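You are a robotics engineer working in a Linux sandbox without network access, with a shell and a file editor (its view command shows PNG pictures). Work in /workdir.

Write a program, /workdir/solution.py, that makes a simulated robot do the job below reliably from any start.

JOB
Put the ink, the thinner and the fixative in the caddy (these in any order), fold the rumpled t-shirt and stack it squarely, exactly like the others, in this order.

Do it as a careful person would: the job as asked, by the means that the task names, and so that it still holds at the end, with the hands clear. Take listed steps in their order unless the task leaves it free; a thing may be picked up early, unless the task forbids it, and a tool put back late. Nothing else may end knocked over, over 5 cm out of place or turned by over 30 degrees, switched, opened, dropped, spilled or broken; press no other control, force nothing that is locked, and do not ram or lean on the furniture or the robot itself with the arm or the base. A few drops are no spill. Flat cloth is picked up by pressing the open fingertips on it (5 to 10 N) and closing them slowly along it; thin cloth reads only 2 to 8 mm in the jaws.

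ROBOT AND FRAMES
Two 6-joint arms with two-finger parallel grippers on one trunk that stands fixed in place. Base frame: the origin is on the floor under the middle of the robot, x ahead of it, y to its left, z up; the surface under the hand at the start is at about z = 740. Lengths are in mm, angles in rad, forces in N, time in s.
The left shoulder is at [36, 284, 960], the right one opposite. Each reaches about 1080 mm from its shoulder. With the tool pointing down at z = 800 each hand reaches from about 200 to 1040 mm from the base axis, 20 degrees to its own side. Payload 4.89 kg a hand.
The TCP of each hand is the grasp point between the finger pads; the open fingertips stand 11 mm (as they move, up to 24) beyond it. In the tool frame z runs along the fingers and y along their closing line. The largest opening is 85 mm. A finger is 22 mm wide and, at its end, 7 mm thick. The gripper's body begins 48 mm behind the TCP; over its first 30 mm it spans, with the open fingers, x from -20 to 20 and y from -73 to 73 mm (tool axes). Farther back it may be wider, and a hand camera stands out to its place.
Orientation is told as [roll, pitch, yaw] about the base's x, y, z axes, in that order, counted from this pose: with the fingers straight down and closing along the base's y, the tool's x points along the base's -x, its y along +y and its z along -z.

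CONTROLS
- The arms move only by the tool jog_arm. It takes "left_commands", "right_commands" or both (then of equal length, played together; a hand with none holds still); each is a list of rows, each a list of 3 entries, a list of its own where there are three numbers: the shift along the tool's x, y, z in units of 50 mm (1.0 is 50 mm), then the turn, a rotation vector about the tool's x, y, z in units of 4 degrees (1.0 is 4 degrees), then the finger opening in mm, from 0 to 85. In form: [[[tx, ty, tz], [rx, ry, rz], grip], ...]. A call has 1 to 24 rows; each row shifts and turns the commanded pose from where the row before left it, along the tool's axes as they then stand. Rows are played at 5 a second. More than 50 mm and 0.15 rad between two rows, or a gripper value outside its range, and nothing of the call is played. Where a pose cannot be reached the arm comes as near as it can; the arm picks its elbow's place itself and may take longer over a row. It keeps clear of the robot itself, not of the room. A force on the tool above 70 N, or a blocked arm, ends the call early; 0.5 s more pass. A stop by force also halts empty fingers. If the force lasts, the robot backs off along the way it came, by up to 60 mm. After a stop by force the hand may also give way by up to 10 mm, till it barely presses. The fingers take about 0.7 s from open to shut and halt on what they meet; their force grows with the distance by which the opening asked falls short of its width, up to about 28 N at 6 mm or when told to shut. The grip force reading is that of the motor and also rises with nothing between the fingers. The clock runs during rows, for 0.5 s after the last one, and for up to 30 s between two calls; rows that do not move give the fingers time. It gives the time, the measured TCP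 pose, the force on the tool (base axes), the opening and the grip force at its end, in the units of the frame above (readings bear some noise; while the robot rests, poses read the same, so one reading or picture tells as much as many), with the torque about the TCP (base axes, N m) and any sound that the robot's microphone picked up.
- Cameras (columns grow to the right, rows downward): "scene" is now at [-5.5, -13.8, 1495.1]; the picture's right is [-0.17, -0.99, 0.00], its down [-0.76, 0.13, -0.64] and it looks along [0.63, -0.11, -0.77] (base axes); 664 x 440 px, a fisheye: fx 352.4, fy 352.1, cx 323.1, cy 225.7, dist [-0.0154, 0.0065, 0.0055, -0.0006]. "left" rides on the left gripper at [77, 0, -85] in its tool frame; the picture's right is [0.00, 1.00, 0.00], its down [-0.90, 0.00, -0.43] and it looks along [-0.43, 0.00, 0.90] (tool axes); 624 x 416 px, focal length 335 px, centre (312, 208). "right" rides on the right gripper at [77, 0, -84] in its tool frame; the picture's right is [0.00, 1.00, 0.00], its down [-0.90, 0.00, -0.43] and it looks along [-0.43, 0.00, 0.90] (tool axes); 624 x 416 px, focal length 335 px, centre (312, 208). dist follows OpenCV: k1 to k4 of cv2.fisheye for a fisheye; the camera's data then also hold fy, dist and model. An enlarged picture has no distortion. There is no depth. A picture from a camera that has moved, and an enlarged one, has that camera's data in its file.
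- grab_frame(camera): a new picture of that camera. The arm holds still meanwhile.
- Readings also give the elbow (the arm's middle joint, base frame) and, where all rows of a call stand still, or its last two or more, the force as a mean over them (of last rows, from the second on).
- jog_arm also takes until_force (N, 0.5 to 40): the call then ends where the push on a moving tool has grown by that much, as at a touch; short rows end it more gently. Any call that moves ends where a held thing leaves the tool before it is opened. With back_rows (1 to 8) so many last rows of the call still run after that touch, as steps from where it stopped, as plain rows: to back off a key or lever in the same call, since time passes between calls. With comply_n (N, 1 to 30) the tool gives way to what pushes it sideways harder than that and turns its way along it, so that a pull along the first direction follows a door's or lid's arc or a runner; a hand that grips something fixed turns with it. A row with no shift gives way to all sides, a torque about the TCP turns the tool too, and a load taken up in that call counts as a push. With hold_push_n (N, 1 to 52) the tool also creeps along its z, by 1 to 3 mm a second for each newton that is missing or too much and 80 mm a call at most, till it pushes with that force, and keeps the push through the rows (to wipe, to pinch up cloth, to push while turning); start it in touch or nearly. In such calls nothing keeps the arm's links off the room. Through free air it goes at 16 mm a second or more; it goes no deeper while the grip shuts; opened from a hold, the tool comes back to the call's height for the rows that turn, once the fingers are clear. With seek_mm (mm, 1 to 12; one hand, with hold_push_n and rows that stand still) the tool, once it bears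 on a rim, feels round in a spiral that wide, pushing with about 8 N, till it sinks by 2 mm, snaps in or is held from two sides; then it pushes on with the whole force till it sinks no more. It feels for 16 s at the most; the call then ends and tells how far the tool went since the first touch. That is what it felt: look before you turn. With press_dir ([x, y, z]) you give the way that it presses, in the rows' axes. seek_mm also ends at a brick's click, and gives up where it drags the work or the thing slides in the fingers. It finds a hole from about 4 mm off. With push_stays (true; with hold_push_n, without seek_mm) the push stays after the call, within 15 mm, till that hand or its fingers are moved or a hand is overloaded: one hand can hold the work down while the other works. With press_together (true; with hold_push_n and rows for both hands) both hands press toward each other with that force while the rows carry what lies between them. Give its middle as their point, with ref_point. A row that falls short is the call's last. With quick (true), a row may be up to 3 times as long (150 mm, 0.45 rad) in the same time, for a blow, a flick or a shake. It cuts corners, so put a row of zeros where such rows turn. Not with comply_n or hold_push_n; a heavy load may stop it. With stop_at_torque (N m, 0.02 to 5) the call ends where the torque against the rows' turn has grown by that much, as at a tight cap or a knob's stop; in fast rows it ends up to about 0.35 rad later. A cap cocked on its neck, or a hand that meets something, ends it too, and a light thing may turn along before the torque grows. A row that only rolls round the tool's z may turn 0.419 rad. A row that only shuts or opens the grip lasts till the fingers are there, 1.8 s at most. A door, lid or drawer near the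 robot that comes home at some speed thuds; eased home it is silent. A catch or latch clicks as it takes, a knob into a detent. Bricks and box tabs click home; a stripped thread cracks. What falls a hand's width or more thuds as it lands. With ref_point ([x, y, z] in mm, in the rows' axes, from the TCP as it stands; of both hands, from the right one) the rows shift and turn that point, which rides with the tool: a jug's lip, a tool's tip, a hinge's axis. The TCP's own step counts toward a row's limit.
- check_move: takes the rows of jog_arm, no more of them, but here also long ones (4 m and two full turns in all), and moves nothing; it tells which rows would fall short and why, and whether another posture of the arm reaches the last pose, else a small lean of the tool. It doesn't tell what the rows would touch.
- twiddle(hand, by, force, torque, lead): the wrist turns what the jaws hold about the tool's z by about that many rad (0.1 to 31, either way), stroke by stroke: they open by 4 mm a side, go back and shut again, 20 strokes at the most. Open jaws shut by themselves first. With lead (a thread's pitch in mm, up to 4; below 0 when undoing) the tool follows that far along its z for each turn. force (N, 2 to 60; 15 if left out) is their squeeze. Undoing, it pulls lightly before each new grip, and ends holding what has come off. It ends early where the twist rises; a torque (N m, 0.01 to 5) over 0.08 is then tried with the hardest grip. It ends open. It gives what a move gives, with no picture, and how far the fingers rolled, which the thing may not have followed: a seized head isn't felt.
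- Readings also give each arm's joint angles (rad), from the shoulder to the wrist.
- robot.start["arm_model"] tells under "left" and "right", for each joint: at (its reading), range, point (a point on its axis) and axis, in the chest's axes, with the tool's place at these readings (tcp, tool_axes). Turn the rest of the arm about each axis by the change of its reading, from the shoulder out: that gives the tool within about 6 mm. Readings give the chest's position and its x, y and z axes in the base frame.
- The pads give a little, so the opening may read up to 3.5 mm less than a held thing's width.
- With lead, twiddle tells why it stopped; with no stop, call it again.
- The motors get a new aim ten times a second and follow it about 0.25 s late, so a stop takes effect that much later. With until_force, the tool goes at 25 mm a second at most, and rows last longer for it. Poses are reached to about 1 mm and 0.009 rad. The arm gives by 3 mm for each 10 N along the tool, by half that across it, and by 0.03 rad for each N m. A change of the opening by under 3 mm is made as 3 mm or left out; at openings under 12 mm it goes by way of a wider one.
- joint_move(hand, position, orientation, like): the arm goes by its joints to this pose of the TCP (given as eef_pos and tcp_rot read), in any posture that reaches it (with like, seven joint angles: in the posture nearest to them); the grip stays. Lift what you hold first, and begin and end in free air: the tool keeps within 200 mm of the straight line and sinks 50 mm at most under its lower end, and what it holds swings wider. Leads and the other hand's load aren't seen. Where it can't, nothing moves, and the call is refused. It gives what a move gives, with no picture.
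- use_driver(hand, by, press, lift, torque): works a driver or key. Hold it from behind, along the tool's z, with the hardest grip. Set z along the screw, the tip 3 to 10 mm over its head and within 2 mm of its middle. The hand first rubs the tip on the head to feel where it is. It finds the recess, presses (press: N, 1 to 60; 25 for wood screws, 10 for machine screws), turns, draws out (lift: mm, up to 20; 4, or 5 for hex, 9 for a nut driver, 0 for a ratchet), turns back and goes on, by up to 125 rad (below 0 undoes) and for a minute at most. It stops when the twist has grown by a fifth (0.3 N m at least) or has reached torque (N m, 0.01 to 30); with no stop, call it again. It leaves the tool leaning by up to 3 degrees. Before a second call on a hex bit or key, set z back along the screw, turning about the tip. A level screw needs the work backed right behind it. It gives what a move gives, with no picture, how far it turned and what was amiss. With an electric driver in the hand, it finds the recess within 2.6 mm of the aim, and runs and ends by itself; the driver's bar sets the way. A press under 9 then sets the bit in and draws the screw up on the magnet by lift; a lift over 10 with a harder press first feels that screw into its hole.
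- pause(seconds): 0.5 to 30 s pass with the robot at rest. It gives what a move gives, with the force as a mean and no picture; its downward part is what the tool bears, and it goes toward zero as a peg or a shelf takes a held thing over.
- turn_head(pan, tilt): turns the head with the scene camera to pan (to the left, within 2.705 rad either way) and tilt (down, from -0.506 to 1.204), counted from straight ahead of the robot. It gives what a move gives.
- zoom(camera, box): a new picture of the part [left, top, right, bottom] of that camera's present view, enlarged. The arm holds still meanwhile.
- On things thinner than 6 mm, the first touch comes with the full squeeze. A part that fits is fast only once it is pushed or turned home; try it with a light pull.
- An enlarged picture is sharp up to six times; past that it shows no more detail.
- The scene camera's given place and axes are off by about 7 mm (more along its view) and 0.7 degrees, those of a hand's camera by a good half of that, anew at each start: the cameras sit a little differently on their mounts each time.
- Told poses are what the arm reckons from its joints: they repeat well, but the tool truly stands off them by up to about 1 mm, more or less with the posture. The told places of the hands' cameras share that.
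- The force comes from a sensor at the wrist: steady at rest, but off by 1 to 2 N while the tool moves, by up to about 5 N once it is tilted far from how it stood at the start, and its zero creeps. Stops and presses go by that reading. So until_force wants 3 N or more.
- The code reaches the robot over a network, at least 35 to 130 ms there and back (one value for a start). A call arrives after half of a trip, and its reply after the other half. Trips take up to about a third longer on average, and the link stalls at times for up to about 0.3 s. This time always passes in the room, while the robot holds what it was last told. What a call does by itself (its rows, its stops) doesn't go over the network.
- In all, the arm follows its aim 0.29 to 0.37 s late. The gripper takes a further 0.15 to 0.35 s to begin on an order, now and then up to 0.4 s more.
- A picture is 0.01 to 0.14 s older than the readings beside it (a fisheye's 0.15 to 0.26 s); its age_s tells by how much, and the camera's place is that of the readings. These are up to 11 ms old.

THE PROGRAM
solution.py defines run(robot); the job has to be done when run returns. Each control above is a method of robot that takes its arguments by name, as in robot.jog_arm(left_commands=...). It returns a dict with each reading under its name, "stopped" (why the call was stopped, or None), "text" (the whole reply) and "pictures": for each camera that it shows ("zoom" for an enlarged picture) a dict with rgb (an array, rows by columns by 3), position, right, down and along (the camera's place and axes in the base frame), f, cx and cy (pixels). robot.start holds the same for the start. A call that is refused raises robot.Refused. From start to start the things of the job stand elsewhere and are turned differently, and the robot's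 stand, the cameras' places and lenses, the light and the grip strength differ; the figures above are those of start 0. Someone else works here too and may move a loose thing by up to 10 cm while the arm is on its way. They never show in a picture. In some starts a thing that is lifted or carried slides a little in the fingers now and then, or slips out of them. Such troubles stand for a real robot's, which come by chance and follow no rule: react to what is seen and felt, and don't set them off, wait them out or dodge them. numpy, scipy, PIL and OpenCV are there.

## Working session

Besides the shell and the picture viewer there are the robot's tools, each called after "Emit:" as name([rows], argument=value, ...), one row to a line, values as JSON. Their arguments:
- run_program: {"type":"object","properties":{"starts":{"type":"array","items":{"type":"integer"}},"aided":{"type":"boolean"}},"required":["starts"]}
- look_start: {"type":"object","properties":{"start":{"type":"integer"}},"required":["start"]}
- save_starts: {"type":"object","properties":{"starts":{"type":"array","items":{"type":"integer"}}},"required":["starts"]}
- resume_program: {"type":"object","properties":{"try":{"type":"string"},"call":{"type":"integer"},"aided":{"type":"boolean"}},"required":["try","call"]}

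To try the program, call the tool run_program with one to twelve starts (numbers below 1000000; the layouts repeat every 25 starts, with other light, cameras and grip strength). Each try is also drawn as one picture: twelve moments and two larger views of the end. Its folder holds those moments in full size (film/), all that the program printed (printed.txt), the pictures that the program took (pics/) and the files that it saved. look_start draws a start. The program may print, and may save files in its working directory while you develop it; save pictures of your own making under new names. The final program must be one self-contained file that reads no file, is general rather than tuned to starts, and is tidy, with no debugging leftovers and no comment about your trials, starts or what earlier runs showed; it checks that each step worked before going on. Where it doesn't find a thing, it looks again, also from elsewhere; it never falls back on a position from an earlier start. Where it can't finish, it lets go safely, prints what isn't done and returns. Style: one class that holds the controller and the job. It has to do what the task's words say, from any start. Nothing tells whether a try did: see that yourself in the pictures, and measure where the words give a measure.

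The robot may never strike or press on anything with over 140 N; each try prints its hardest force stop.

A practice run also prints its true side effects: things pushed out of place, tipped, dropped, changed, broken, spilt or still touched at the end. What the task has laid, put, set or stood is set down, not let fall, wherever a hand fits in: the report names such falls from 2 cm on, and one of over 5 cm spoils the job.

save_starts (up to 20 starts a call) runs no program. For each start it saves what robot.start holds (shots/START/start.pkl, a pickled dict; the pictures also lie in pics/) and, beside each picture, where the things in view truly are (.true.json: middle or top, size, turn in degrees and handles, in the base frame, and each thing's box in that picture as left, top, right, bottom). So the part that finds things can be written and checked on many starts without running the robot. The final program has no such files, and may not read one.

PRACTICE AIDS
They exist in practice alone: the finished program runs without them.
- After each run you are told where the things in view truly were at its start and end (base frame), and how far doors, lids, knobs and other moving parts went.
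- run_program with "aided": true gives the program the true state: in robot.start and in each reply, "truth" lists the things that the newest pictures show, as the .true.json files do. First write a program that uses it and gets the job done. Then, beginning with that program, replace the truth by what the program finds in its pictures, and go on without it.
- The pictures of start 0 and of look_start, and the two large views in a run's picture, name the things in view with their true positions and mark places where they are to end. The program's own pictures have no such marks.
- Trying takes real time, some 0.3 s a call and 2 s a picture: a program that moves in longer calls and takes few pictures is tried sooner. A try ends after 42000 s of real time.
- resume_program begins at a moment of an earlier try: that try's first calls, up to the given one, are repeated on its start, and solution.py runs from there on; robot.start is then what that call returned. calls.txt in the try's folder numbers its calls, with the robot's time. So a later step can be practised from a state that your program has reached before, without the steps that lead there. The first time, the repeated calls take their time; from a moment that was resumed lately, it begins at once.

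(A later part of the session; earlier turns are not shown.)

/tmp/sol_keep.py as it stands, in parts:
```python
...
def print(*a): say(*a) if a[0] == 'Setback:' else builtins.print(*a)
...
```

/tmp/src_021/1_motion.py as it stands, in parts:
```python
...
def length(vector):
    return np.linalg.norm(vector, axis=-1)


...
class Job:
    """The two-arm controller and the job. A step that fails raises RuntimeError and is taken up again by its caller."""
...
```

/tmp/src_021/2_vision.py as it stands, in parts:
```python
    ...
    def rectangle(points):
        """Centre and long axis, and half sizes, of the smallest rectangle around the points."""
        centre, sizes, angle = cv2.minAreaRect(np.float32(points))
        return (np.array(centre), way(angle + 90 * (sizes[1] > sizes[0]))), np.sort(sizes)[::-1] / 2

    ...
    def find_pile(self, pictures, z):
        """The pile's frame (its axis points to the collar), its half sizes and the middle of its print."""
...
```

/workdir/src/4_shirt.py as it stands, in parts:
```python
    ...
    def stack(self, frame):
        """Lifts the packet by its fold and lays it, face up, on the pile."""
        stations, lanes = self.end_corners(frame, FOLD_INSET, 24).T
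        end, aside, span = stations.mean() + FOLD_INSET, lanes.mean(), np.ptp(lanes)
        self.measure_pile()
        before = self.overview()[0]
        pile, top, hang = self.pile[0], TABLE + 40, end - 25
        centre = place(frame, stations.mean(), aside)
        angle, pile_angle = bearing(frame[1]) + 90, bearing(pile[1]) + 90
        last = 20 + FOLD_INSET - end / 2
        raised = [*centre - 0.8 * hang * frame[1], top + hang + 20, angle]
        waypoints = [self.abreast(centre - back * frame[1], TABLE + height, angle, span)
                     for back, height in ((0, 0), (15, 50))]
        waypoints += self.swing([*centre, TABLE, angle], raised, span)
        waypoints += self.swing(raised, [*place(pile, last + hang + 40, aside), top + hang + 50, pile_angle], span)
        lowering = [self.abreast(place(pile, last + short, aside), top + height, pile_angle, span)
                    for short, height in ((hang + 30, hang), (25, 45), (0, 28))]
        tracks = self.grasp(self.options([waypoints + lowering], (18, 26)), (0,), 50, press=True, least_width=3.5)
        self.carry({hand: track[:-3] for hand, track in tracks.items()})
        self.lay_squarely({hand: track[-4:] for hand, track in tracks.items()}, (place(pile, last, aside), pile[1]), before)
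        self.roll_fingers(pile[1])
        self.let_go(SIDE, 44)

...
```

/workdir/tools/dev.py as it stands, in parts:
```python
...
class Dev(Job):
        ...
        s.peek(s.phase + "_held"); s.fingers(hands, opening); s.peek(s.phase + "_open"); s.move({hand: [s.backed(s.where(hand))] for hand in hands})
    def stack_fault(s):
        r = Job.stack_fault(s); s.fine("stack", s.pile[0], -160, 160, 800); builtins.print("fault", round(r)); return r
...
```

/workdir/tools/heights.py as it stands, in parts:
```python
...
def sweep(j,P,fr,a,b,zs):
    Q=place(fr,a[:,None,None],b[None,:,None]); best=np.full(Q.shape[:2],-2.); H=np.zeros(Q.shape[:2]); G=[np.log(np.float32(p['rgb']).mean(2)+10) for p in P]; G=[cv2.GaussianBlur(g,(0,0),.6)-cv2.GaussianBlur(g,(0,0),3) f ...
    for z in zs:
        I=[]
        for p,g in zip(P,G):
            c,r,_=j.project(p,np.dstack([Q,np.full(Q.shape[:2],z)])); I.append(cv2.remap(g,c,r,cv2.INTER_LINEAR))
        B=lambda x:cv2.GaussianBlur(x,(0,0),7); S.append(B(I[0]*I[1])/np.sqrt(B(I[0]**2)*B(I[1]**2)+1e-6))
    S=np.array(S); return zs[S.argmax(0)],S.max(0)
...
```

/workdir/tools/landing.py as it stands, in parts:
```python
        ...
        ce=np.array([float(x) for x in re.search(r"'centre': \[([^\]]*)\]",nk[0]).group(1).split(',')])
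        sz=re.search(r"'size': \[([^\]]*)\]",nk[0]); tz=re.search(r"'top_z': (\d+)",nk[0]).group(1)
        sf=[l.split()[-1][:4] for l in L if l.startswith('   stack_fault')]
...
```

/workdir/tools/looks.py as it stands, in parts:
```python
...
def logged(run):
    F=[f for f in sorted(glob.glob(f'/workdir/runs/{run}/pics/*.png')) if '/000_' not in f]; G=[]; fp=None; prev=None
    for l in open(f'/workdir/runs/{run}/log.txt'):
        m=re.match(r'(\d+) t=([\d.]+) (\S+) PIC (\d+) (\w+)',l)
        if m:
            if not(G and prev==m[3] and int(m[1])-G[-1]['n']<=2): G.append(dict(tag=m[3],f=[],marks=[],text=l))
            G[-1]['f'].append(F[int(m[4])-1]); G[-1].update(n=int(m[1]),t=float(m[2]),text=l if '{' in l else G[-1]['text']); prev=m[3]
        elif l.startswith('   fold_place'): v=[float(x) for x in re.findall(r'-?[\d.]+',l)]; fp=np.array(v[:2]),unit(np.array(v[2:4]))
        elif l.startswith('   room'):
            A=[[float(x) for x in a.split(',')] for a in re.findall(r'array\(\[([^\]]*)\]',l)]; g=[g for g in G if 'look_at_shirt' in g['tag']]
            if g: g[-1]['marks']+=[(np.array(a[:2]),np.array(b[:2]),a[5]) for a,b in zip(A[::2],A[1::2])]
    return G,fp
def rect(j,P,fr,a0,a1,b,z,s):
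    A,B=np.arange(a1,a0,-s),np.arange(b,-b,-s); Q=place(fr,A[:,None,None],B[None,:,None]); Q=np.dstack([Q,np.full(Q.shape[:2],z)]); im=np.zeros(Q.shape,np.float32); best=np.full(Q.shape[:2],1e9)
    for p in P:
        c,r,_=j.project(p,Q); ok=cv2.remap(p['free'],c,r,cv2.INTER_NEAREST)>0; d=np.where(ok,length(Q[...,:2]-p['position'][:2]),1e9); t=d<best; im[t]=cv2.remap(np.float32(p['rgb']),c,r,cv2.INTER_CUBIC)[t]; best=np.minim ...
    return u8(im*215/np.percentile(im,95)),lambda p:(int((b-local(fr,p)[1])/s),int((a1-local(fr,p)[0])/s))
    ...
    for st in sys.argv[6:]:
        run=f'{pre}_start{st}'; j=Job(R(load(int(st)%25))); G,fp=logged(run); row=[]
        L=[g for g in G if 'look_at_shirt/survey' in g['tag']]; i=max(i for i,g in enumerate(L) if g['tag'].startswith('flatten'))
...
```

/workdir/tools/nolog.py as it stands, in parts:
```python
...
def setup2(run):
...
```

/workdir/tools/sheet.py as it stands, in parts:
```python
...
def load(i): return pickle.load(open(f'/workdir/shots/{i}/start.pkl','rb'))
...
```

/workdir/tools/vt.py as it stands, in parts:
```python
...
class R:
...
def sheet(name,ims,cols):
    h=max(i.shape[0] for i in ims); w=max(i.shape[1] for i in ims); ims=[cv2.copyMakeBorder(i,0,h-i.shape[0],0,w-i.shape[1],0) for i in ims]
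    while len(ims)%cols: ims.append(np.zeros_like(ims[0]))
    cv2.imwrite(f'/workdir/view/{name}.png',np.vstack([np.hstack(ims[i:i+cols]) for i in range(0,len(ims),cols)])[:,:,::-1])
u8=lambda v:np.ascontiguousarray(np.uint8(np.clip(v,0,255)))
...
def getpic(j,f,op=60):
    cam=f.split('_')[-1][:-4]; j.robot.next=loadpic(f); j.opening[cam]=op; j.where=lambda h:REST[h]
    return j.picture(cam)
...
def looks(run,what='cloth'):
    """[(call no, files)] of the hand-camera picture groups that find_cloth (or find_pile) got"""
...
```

View /workdir/view/a.png

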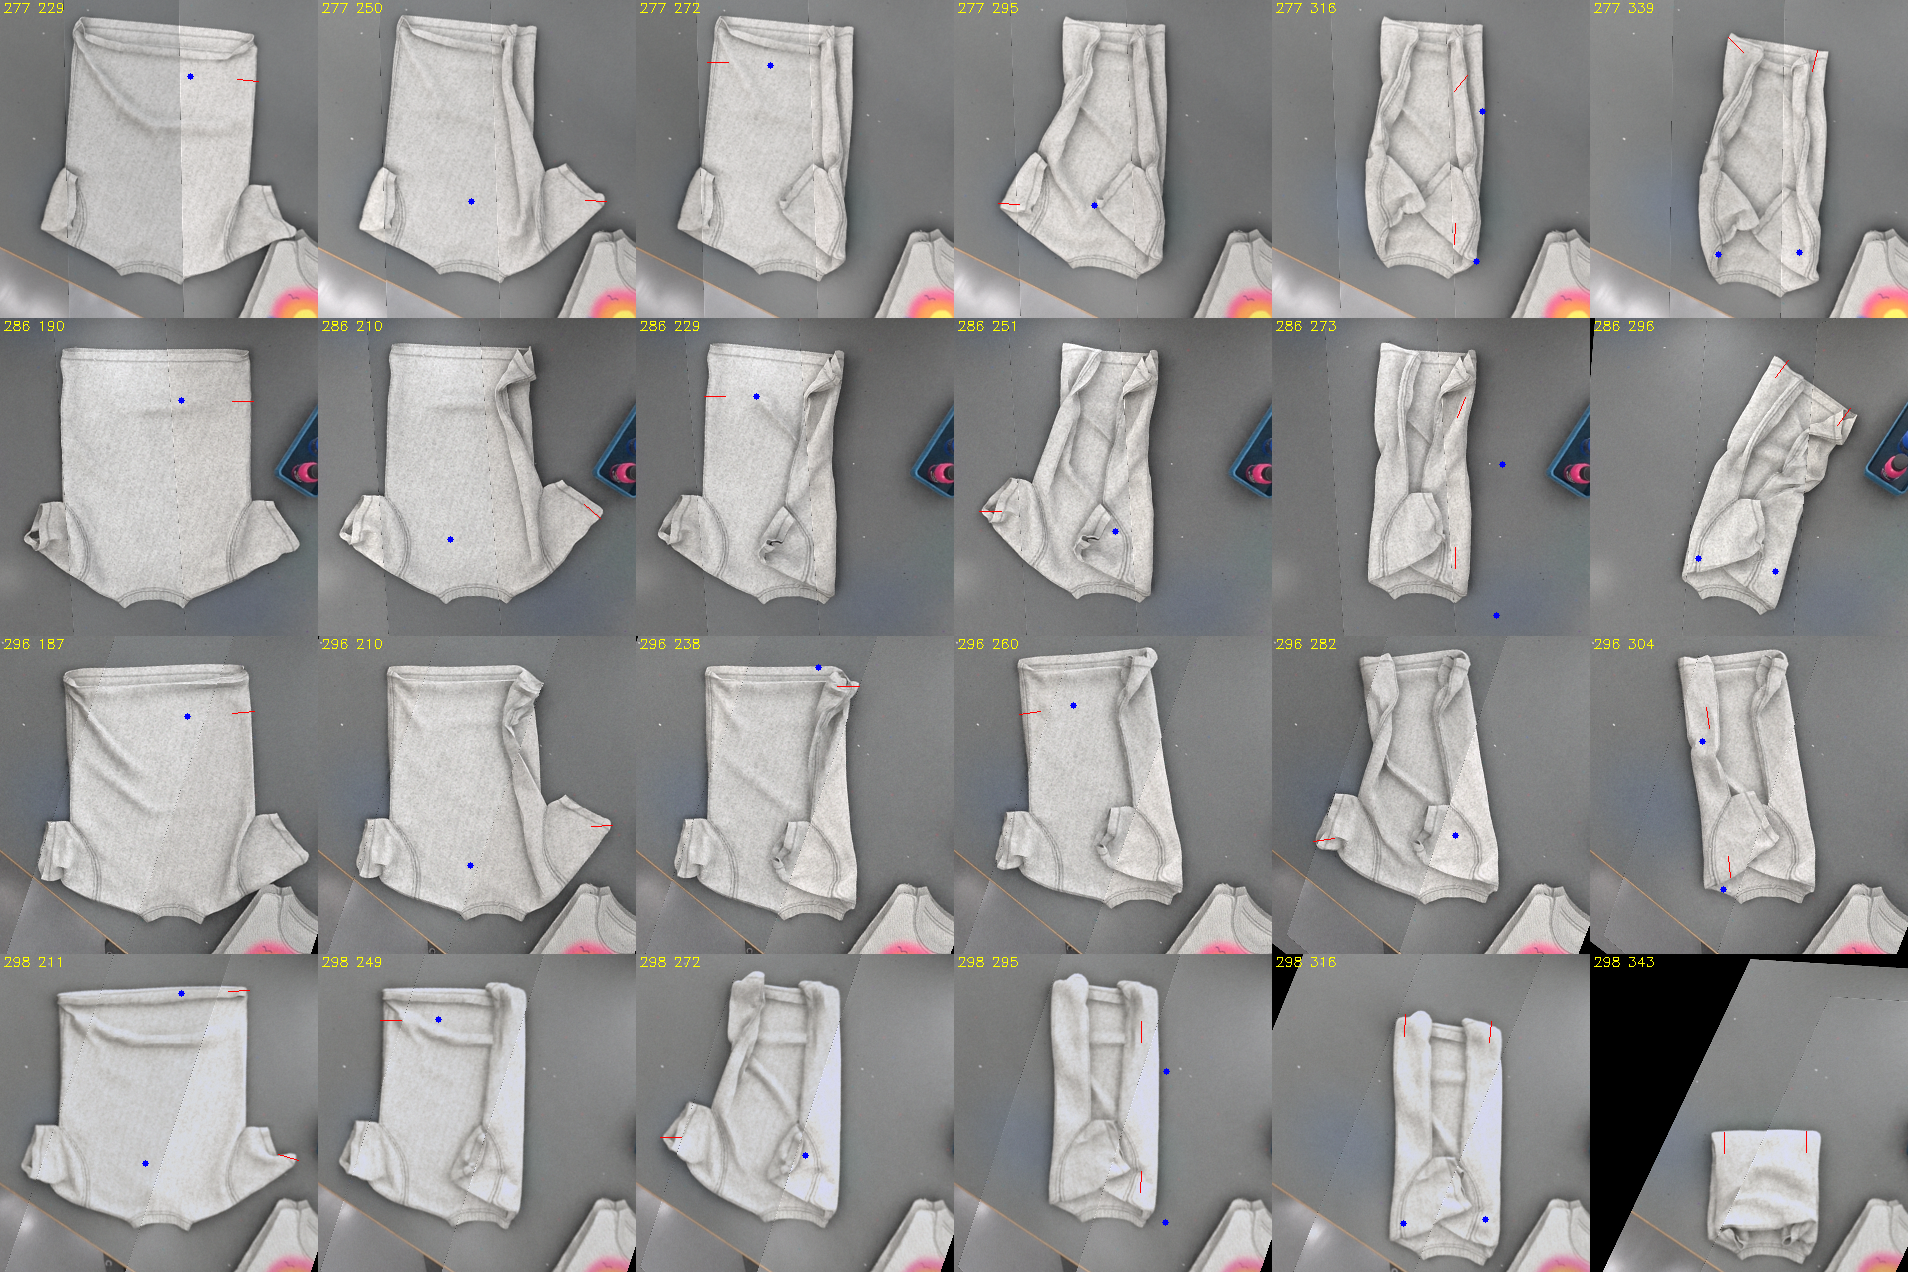

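View /workdir/view/b.png

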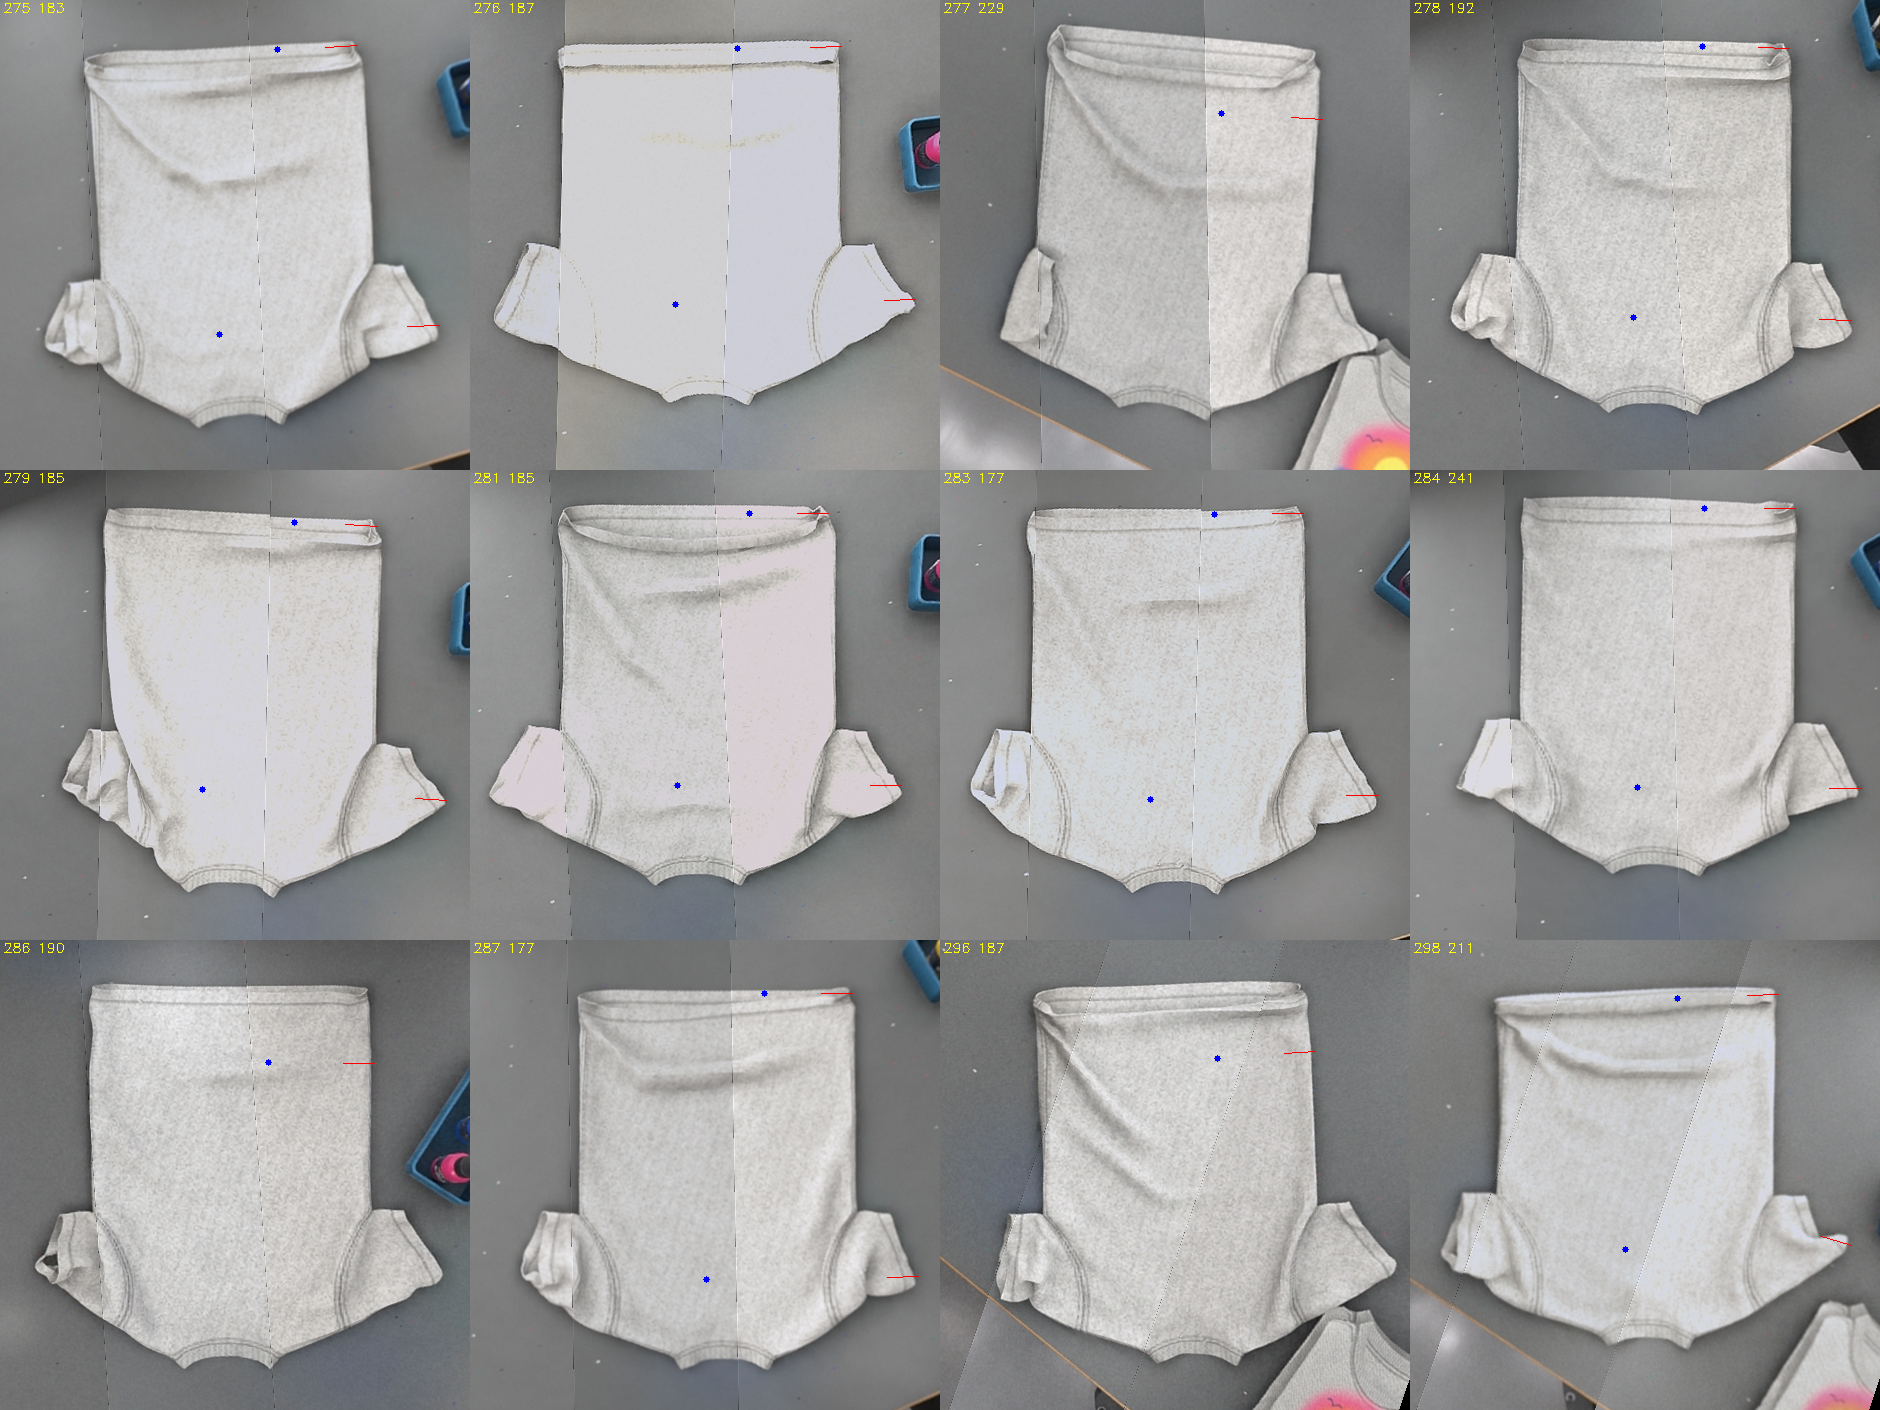

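```bash
cd /workdir; python3 tools/looks.py 021 a 1.45 1 4 275 276 278 279 281 283 284 287; python3 - <<'EOF'
import cv2,numpy as np
im=cv2.imread('/workdir/view/a.png'); h=im.shape[0]//2; im=np.hstack([im[:h],im[h:]]); cv2.imwrite('/workdir/view/a.png',cv2.resize(im,None,fx=.86,fy=.86,interpolation=cv2.INTER_AREA))
EOF
for s in 275 278 283 286 277; do echo == $s; grep -E "turn_singly" runs/021_start$s/log.txt | grep -v -E "PIC|survey|travel" | cut -c1-170 | head -14; done
```

```text
== 275
110 t=214.7 r=1162 fold_sides/fold_side/turn_singly/grasp/pinch n4  | l [736 388 741   0   0 -15] F[1.  0.4 3.1] w35.6 g0   
111 t=216.2 r=1184 fold_sides/fold_side/turn_singly/grasp/pinch n1  | l [736 388 743   0   0 -14] F[ 0.1 -0.3  5.7] w3.2 g38   
112 t=217.1 r=1199 fold_sides/fold_side/turn_singly/grasp/pinch n1  | l [735 388 752   0   0 -14] F[-0.1  0.9 -0.1] w2.9 g38   
113 t=219.4 r=1243 fold_sides/fold_side/turn_singly/turn_over/carry n8  | l [713 302 763   9  34 -15] F[1.7 2.2 1.7] w2.9 g38   
114 t=220.7 r=1262 fold_sides/fold_side/turn_singly/turn_over/let_go n1  | l [713 302 763   9  34 -15] F[1.8 2.1 1.9] w32.0 g0   
115 t=222.1 r=1271 fold_sides/fold_side/turn_singly/turn_over/let_go n3  | l [694 230 871   9  34 -15] F[1.9 2.2 2. ] w32.0 g0   
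123 t=234.5 r=1289 fold_sides/fold_side/turn_singly/grasp/pinch n4  | l [555 496 741   0   0 -15] F[-0.9  0.4  7. ] w36.4 g1   
124 t=236.1 r=1318 fold_sides/fold_side/turn_singly/grasp/pinch n1  | l [555 496 742   0   0 -15] F[-0.3 -1.5  6.4] w3.2 g38   
125 t=237.0 r=1336 fold_sides/fold_side/turn_singly/grasp/pinch n1  | l [555 496 751   0   0 -15] F[0.3 0.1 0.6] w3.2 g38   
126 t=239.9 r=1395 fold_sides/fold_side/turn_singly/turn_over/carry n11  | l [466 300 762  15  32 -15] F[1.4 2.  2.5] w3.2 g38   
127 t=241.5 r=1424 fold_sides/fold_side/turn_singly/turn_over/let_go n1  | l [466 300 762  15  32 -15] F[1.3 1.9 2.4] w32.0 g0   
128 t=242.8 r=1440 fold_sides/fold_side/turn_singly/turn_over/let_go n3  | l [433 231 871  15  32 -15] F[1.  1.8 2.1] w32.0 g0   
== 278
110 t=223.7 r=1180 fold_sides/fold_side/turn_singly/grasp/pinch n4  | l [757 220 741   0   0 -29] F[-0.9  0.5  4.7] w36.0 g0   
111 t=225.5 r=1209 fold_sides/fold_side/turn_singly/grasp/pinch n1  | l [758 220 742   0   0 -29] F[-0.6 -1.2  4.7] w3.1 g29   
112 t=226.5 r=1227 fold_sides/fold_side/turn_singly/grasp/pinch n1  | l [757 220 751   0   0 -29] F[ 0.1  0.1 -1. ] w3.1 g29   
113 t=228.9 r=1269 fold_sides/fold_side/turn_singly/turn_over/carry n8  | l [722 157 764  17  31 -29] F[ 1.3  0.  -0.3] w3.1 g29   
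114 t=230.4 r=1288 fold_sides/fold_side/turn_singly/turn_over/let_go n1  | l [722 157 763  17  31 -29] F[1.1 0.3 0.1] w32.0 g0   
115 t=231.8 r=1291 fold_sides/fold_side/turn_singly/turn_over/let_go n3  | l [685  91 870  17  31 -29] F[ 1.2 -0.6 -0.4] w32.0 g0   
123 t=244.8 r=1311 fold_sides/fold_side/turn_singly/grasp/pinch n4  | l [606 386 742   0   0 -30] F[-0.6  0.5  6. ] w36.4 g1   
124 t=246.4 r=1339 fold_sides/fold_side/turn_singly/grasp/pinch n1  | l [606 385 743   0   0 -30] F[-1.5 -2.3  9.3] w3.1 g28   
125 t=247.5 r=1363 fold_sides/fold_side/turn_singly/grasp/pinch n1  | l [606 386 752   0   0 -30] F[-0.1 -0.4 -0.2] w3.1 g28   
126 t=250.9 r=1431 fold_sides/fold_side/turn_singly/turn_over/carry n13  | l [477 202 762  21  29 -29] F[ 1.4 -0.3 -0.2] w3.1 g29   
127 t=252.3 r=1459 fold_sides/fold_side/turn_singly/turn_over/let_go n1  | l [477 202 762  20  29 -29] F[ 1.1 -0.5 -0.1] w32.0 g0   
128 t=253.8 r=1472 fold_sides/fold_side/turn_singly/turn_over/let_go n3  | l [433 140 871  20  29 -29] F[ 1.5  0.  -0.7] w32.0 g0   
== 283
110 t=207.9 r=1054 fold_sides/fold_side/turn_singly/grasp/pinch n4  | l [754 342 741   0   0 -16] F[-0.5  0.4  2.6] w36.8 g0   
111 t=209.8 r=1083 fold_sides/fold_side/turn_singly/grasp/pinch n1  | l [754 342 742   0   0 -16] F[-0.4 -0.5  6.2] w3.2 g28   
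112 t=210.7 r=1096 fold_sides/fold_side/turn_singly/grasp/pinch n1  | l [754 342 752   0   0 -16] F[ 0.3  0.1 -0.3] w3.2 g28   
113 t=213.0 r=1131 fold_sides/fold_side/turn_singly/turn_over/carry n8  | l [732 267 763   9  34 -15] F[-0.8 -0.8 -0.4] w3.2 g28   
114 t=214.5 r=1154 fold_sides/fold_side/turn_singly/turn_over/let_go n1  | l [732 267 763   9  34 -15] F[-0.7 -0.4 -0.2] w31.9 g0   
115 t=215.8 r=1169 fold_sides/fold_side/turn_singly/turn_over/let_go n3  | l [713 194 870   9  34 -15] F[-0.3 -0.1 -0.8] w31.9 g0   
123 t=228.2 r=1188 fold_sides/fold_side/turn_singly/grasp/pinch n4  | l [591 452 741   0   0 -16] F[-1.2  0.4  3.1] w36.0 g0   
124 t=234.0 r=1294 fold_sides/fold_side/turn_singly/grasp/pinch n1  | l [591 452 742   0   0 -15] F[-1.  -0.2  5.7] w4.3 g7   
125 t=234.9 r=1308 fold_sides/fold_side/turn_singly/grasp/pinch n1  | l [591 452 752   0   0 -15] F[-0.5  0.  -0.2] w4.1 g6   
126 t=238.2 r=1364 fold_sides/fold_side/turn_singly/turn_over/carry n13  | l [492 251 763  15  32 -15] F[-0.2 -0.1 -0.4] w4.1 g6   
127 t=239.5 r=1389 fold_sides/fold_side/turn_singly/turn_over/let_go n1  | l [492 251 763  15  31 -15] F[ 0.  -0.1 -0.1] w31.9 g0   
128 t=240.8 r=1403 fold_sides/fold_side/turn_singly/turn_over/let_go n3  | l [458 184 870  15  32 -15] F[-0.3  0.3 -0.5] w31.9 g0   
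== 286
97 t=196.6 r=995 fold_sides/fold_side/turn_singly/grasp/pinch n4  | l [672 244 741   0   0  -7] F[-1.7  0.3  5.4] w36.8 g1   
98 t=198.2 r=1023 fold_sides/fold_side/turn_singly/grasp/pinch n1  | l [673 245 742   0   0  -7] F[-0.7  0.4  6.1] w2.4 g39   
99 t=199.1 r=1038 fold_sides/fold_side/turn_singly/grasp/pinch n1  | l [673 244 752   0   0  -7] F[-1.  -0.5  0.8] w2.4 g39   
100 t=201.4 r=1080 fold_sides/fold_side/turn_singly/turn_over/carry n8  | l [684 347 763  -4 -35  -7] F[0.4 0.3 1.3] w2.4 g38   
101 t=202.7 r=1097 fold_sides/fold_side/turn_singly/turn_over/let_go n1  | l [684 347 763  -4 -35  -7] F[0.4 0.6 1.4] w32.4 g0   
102 t=204.0 r=1103 fold_sides/fold_side/turn_singly/turn_over/let_go n3  | l [693 421 871  -4 -35  -7] F[-0.1 -0.2  1. ] w32.4 g0   
110 t=215.3 r=1120 fold_sides/fold_side/turn_singly/grasp/pinch n4  | l [480 208 741   0   0 -47] F[-1.5 -0.3  8.7] w36.8 g1   
111 t=216.8 r=1145 fold_sides/fold_side/turn_singly/grasp/pinch n1  | l [481 208 742   0   0 -47] F[1.1 1.  6.8] w2.9 g39   
112 t=217.7 r=1159 fold_sides/fold_side/turn_singly/grasp/pinch n1  | l [480 208 752   0   0 -47] F[-0.1 -0.2  0.5] w2.9 g39   
113 t=221.2 r=1217 fold_sides/fold_side/turn_singly/turn_over/carry n14  | l [456 454 763   3 -35 -46] F[1.1 0.  1.7] w2.9 g38   
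114 t=222.7 r=1239 fold_sides/fold_side/turn_singly/turn_over/let_go n1  | l [456 454 763   3 -35 -46] F[0.8 0.1 1.4] w31.9 g0   
115 t=224.0 r=1247 fold_sides/fold_side/turn_singly/turn_over/let_go n3  | l [450 528 870   4 -35 -46] F[0.7 0.4 0.9] w31.9 g0   
123 t=236.5 r=1265 fold_sides/fold_side/turn_singly/grasp/pinch n4  | l [708 520 741   0   0  -5] F[-3.7  0.3 10. ] w36.0 g1   
124 t=238.6 r=1299 fold_sides/fold_side/turn_singly/grasp/pinch n1  | l [708 519 742   0   0  -5] F[ 0.7 -1.5  6. ] w3.1 g38   
== 277
111 t=236.0 r=1145 fold_sides/fold_side/turn_singly/grasp/pinch n4  | l [907  -4 742   7  -2 -22] F[-0.6  1.   2.4] w36.5 g1   
112 t=237.5 r=1170 fold_sides/fold_side/turn_singly/grasp/pinch n1  | l [907  -3 743   8  -2 -22] F[0.3 0.5 2.9] w3.0 g21   
113 t=238.4 r=1185 fold_sides/fold_side/turn_singly/grasp/pinch n1  | l [907  -3 753   7  -2 -22] F[ 0.3 -0.1 -0.5] w3.0 g20   
114 t=240.9 r=1228 fold_sides/fold_side/turn_singly/turn_over/carry n8  | l [944  87 764  -2 -35 -22] F[-0.4 -0.1 -0.5] w3.0 g21   
115 t=242.4 r=1252 fold_sides/fold_side/turn_singly/turn_over/let_go n1  | l [944  86 764  -2 -35 -22] F[ 0.2 -0.3 -0.8] w31.9 g0   
116 t=243.7 r=1260 fold_sides/fold_side/turn_singly/turn_over/let_go n3  | l [948 161 869  -2 -35 -22] F[-0.2 -0.5 -1.5] w31.9 g0   
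124 t=256.2 r=1277 fold_sides/fold_side/turn_singly/grasp/pinch n4  | l [697  13 741   0   0 -22] F[-0.3  0.   4.7] w36.5 g0   
125 t=257.7 r=1300 fold_sides/fold_side/turn_singly/grasp/pinch n1  | l [697  13 742   0   0 -22] F[0.7 1.8 4.9] w2.7 g21   
126 t=258.7 r=1316 fold_sides/fold_side/turn_singly/grasp/pinch n1  | l [697  14 752   0   0 -22] F[ 0.6  0.4 -0.5] w2.7 g21   
127 t=261.8 r=1369 fold_sides/fold_side/turn_singly/turn_over/carry n11  | l [762 214 763 -10 -33 -22] F[ 0.1 -0.6 -0.9] w2.7 g21   
128 t=263.4 r=1397 fold_sides/fold_side/turn_singly/turn_over/let_go n1  | l [762 214 763 -11 -33 -22] F[ 0.5  0.2 -0.6] w31.5 g0   
129 t=265.5 r=1410 fold_sides/fold_side/turn_singly/turn_over/let_go n3  | l [785 284 870 -11 -33 -22] F[ 0.3  0.  -1.4] w31.5 g0   
137 t=278.6 r=1431 fold_sides/fold_side/turn_singly/grasp/pinch n4  | l [1025  254  745   16    0  -17] F[-0.6  0.1  3.6] w36.1 g0   
138 t=280.2 r=1458 fold_sides/fold_side/turn_singly/grasp/pinch n1  | l [1025  253  745   16    0  -17] F[-0.9 -0.8  3.8] w2.7 g21   
```

View /workdir/view/a.png

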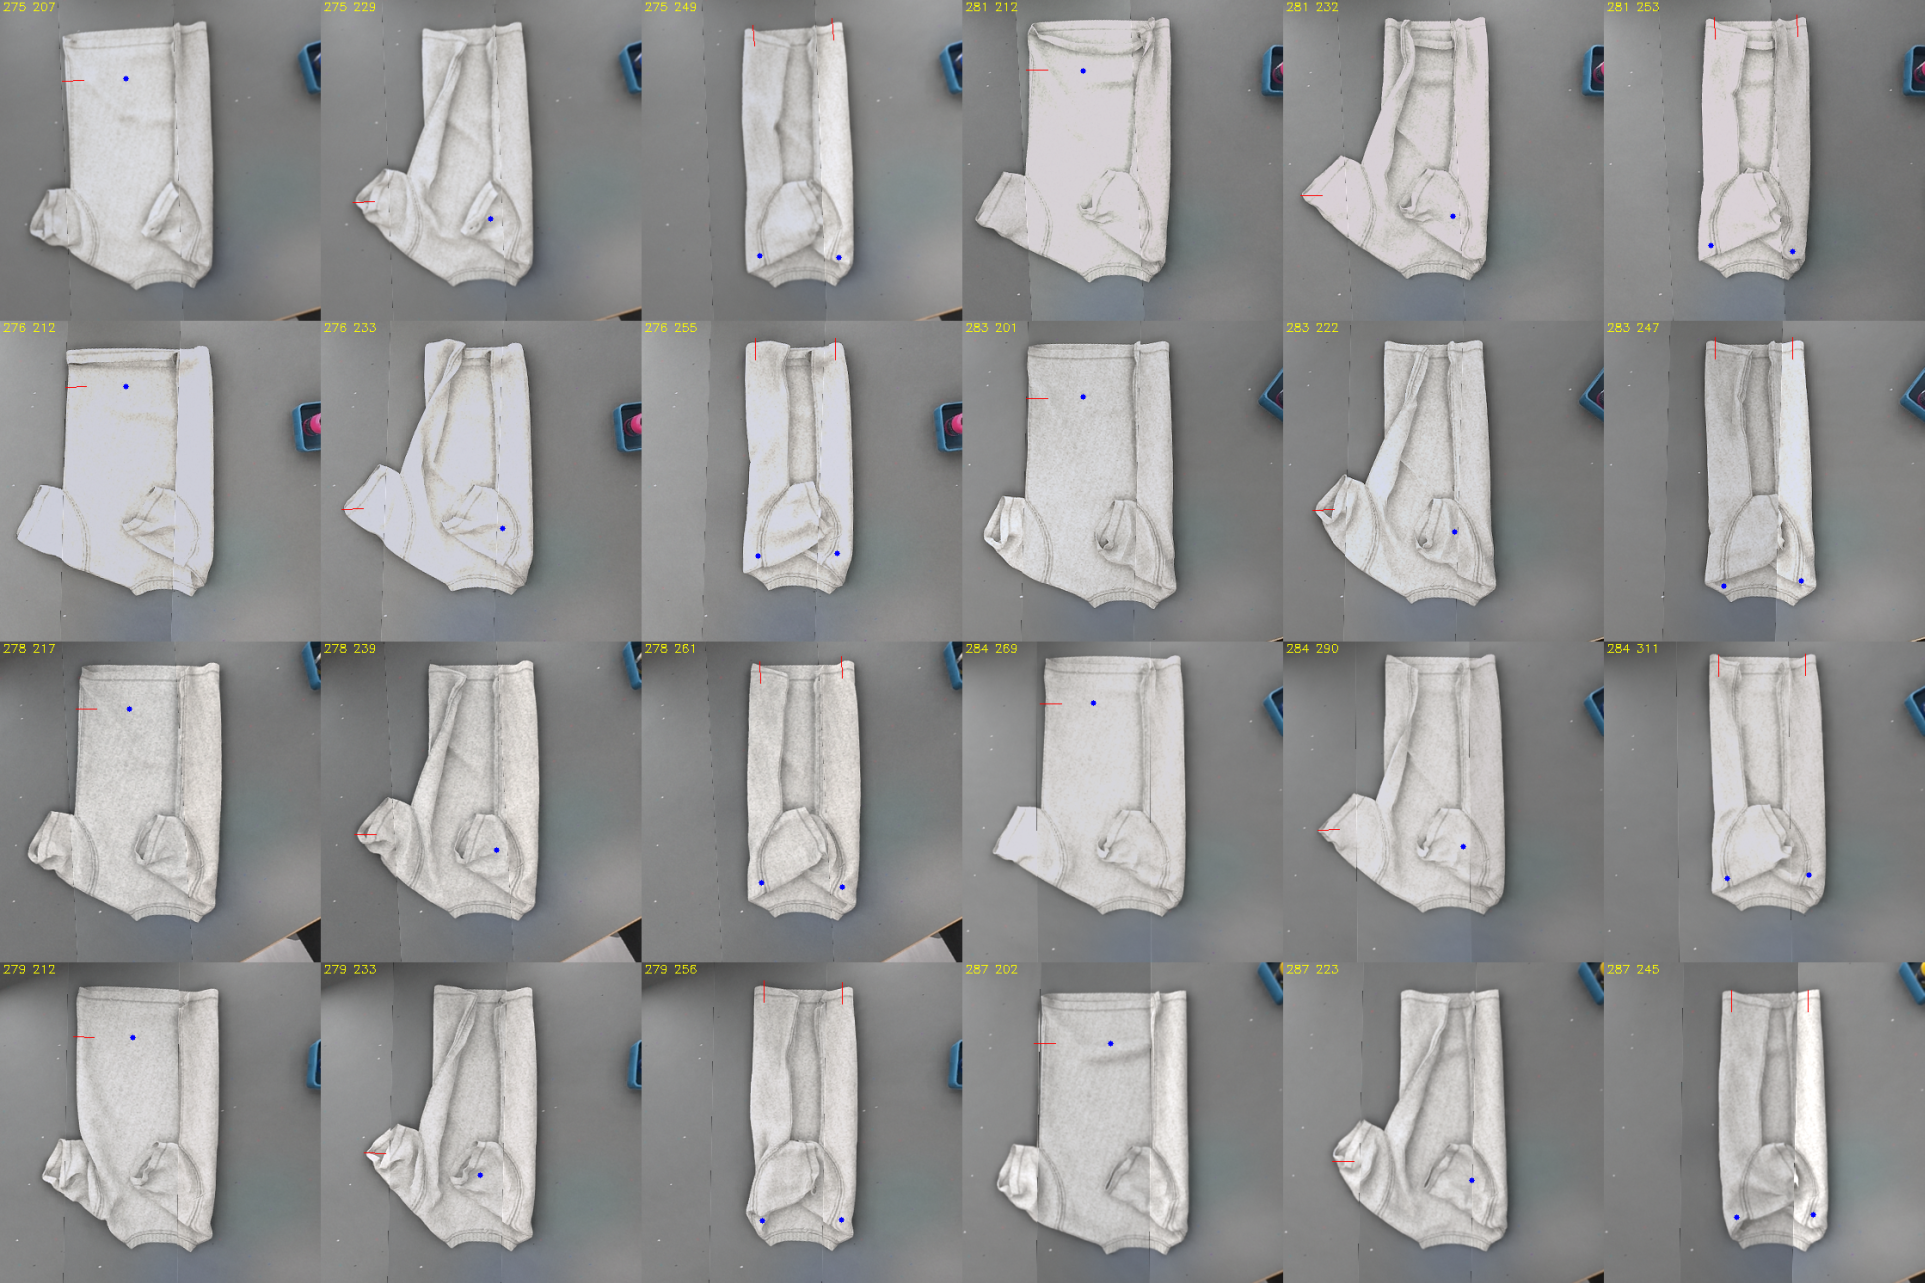

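```bash
cd /workdir; cat > tools/relief.py <<'EOF'
"""relief.py PRE OUT STARTS: stereo relief and outline of the final stack (dev logs or not)"""
import sys,os; A_=sys.argv; __name__='x'; exec(open('/workdir/tools/looks.py').read()); exec(open('/workdir/tools/heights.py').read().split('\n',2)[2])
def pile_pics(run,j):
    if os.path.exists(f'/workdir/runs/{run}/log.txt'):
        G,_=logged(run); first=[g for g in G if 'measure_pile' in g['tag']][0]; last=[g for g in G if 'stack_fault' in g['tag']]
        return first['f'][:2],last[-1]['f'] if last else None,last[-1]['text'] if last else ''
    j2,G,k=setup2(run); c=j2.pile[0][0]
    W=[g for g in G if g['kind']=='wide' and len(g['f'])==2 and length(np.array(json.load(open(g['f'][1][:-4]+'.json'))['position'][:2])-c)<120]
    return W[0]['f'],W[-1]['f'],''
def aligned(j,P,fr):
    """takes out the vertical disparity between the two pictures"""
    a=np.arange(70,-70,-2.); best=None
    for d in np.arange(-5,5.1,1):
        Q=[P[0],dict(P[1],cx=P[1]['cx']+d)]; H,S=sweep(j,Q,fr,a,a,np.arange(770,825,3.)); best=max(best or (-9,),(S.mean(),d))
    return [P[0],dict(P[1],cx=P[1]['cx']+best[1])]
pre,out=A_[1:3]; ims=[]
for st in A_[3:]:
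    run=f'{pre}_start{st}'; j=Job(R(load(int(st)%25))); f0,f1,text=pile_pics(run,j)
    if not f1: continue
    P0=[getpic(j,f) for f in f0]; pile=j.find_pile(P0,777); fr=pile[0]; P=[getpic(j,f) for f in f1]; a=np.arange(145,-145,-1.); b=np.arange(130,-130,-1.); zs=np.arange(736,845,1.)
    H0,S0=sweep(j,P0,fr,a[95:195:2],b[80:180:2],zs); base=np.median(H0)
    H,S=sweep(j,P,fr,a,b,zs); H=ndimage.median_filter(H,9)-base
    im,_=rect(j,P[1:],fr,-145,145,130,800,1); hm=u8(cv2.applyColorMap(u8(H*255/50),cv2.COLORMAP_TURBO)[:,:,::-1]*(S>.2)[...,None])
    for x in (im,hm): cv2.rectangle(x,(int(130-94.5),int(145-114.5)),(int(130+94.5),int(145+114.5)),(0,255,0),1)
    core=H[75:240,60:200][S[75:240,60:200]>.2]; q=np.percentile(core,[5,50,95])
    v=open(f'/workdir/runs/{run}/log.txt').readline().split()[-1] if text else ''; top=re.findall(r"'top_z': (\d+)",text)
    cv2.putText(im,st+' '+v,(3,14),0,.5,(255,255,0)); cv2.putText(hm,'%d %d %d'%tuple(q),(3,14),0,.5,(255,255,255)); ims+=[im,hm]
    print(st,v,'base',base,'5/50/95',q,'std %.1f'%core.std(),'top',top,'profile',np.median(H[45:260:15,90:170],axis=1).astype(int))
sheet(out,ims,6)
EOF
time python3 tools/relief.py 021 a 275 276 277 278 279 281 283 284 286 287 296 298
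```

```text
275 BY base 778.0 5/50/95 [24. 33. 45.] std 9.8 top ['823'] profile [ 9  9 10 37 39 43 44 35 31 32 30 25 26 28 22]
276 BZ base 775.0 5/50/95 [20. 29. 33.] std 10.6 top ['821'] profile [-20   5  14  28  30  32  31  30  30  28  24  26  29  33  36]
277 AX base 777.0 5/50/95 [25. 34. 41.] std 6.4 top ['821'] profile [ 8 15 21 26 33 34 33 33 34 35 31 29 39 42 22]
278 BX base 773.0 5/50/95 [26. 30. 37.] std 5.8 top ['815'] profile [ 7 10 26 29 33 37 35 29 27 28 28 30 31 29 23]
279 BZ base 771.0 5/50/95 [32. 38. 50.] std 10.9 top ['829'] profile [10 11 29 38 45 46 44 38 36 35 37 34 34 34 49]
281 CY base 775.0 5/50/95 [19. 30. 37.] std 6.0 top ['818'] profile [12 14 17 27 30 35 34 30 28 27 27 25 28 30 34]
283 CZ base 776.0 5/50/95 [24. 30. 38.] std 7.8 top ['823'] profile [ 8 10 26 30 32 32 29 26 24 26 29 26 28 31 33]
284 AY base 774.0 5/50/95 [25. 34. 41.] std 7.2 top ['815'] profile [ 9 10 13 29 34 39 40 36 32 31 31 30 33 32 30]
286 CZ base 768.0 5/50/95 [21. 36. 45.] std 9.3 top ['822'] profile [10 11 18 25 30 34 38 40 43 43 43 35 32 33 35]
287 AZ base 777.0 5/50/95 [28. 31. 38.] std 5.1 top ['821'] profile [13 15 28 30 31 29 30 30 29 29 30 31 29 29 21]
296 AZ base 774.0 5/50/95 [24. 32. 39.] std 5.7 top ['827'] profile [-38 -38 -29   7  25  29  34  36  35  33  29  27  28  35  35]
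298 CX base 771.0 5/50/95 [29. 37. 40.] std 4.8 top ['820'] profile [-35 -35 -15  31  33  36  37  37  37  36  34  31  29  32  34]
real	0m15.826s
user	0m15.220s
sys	0m0.608s
```

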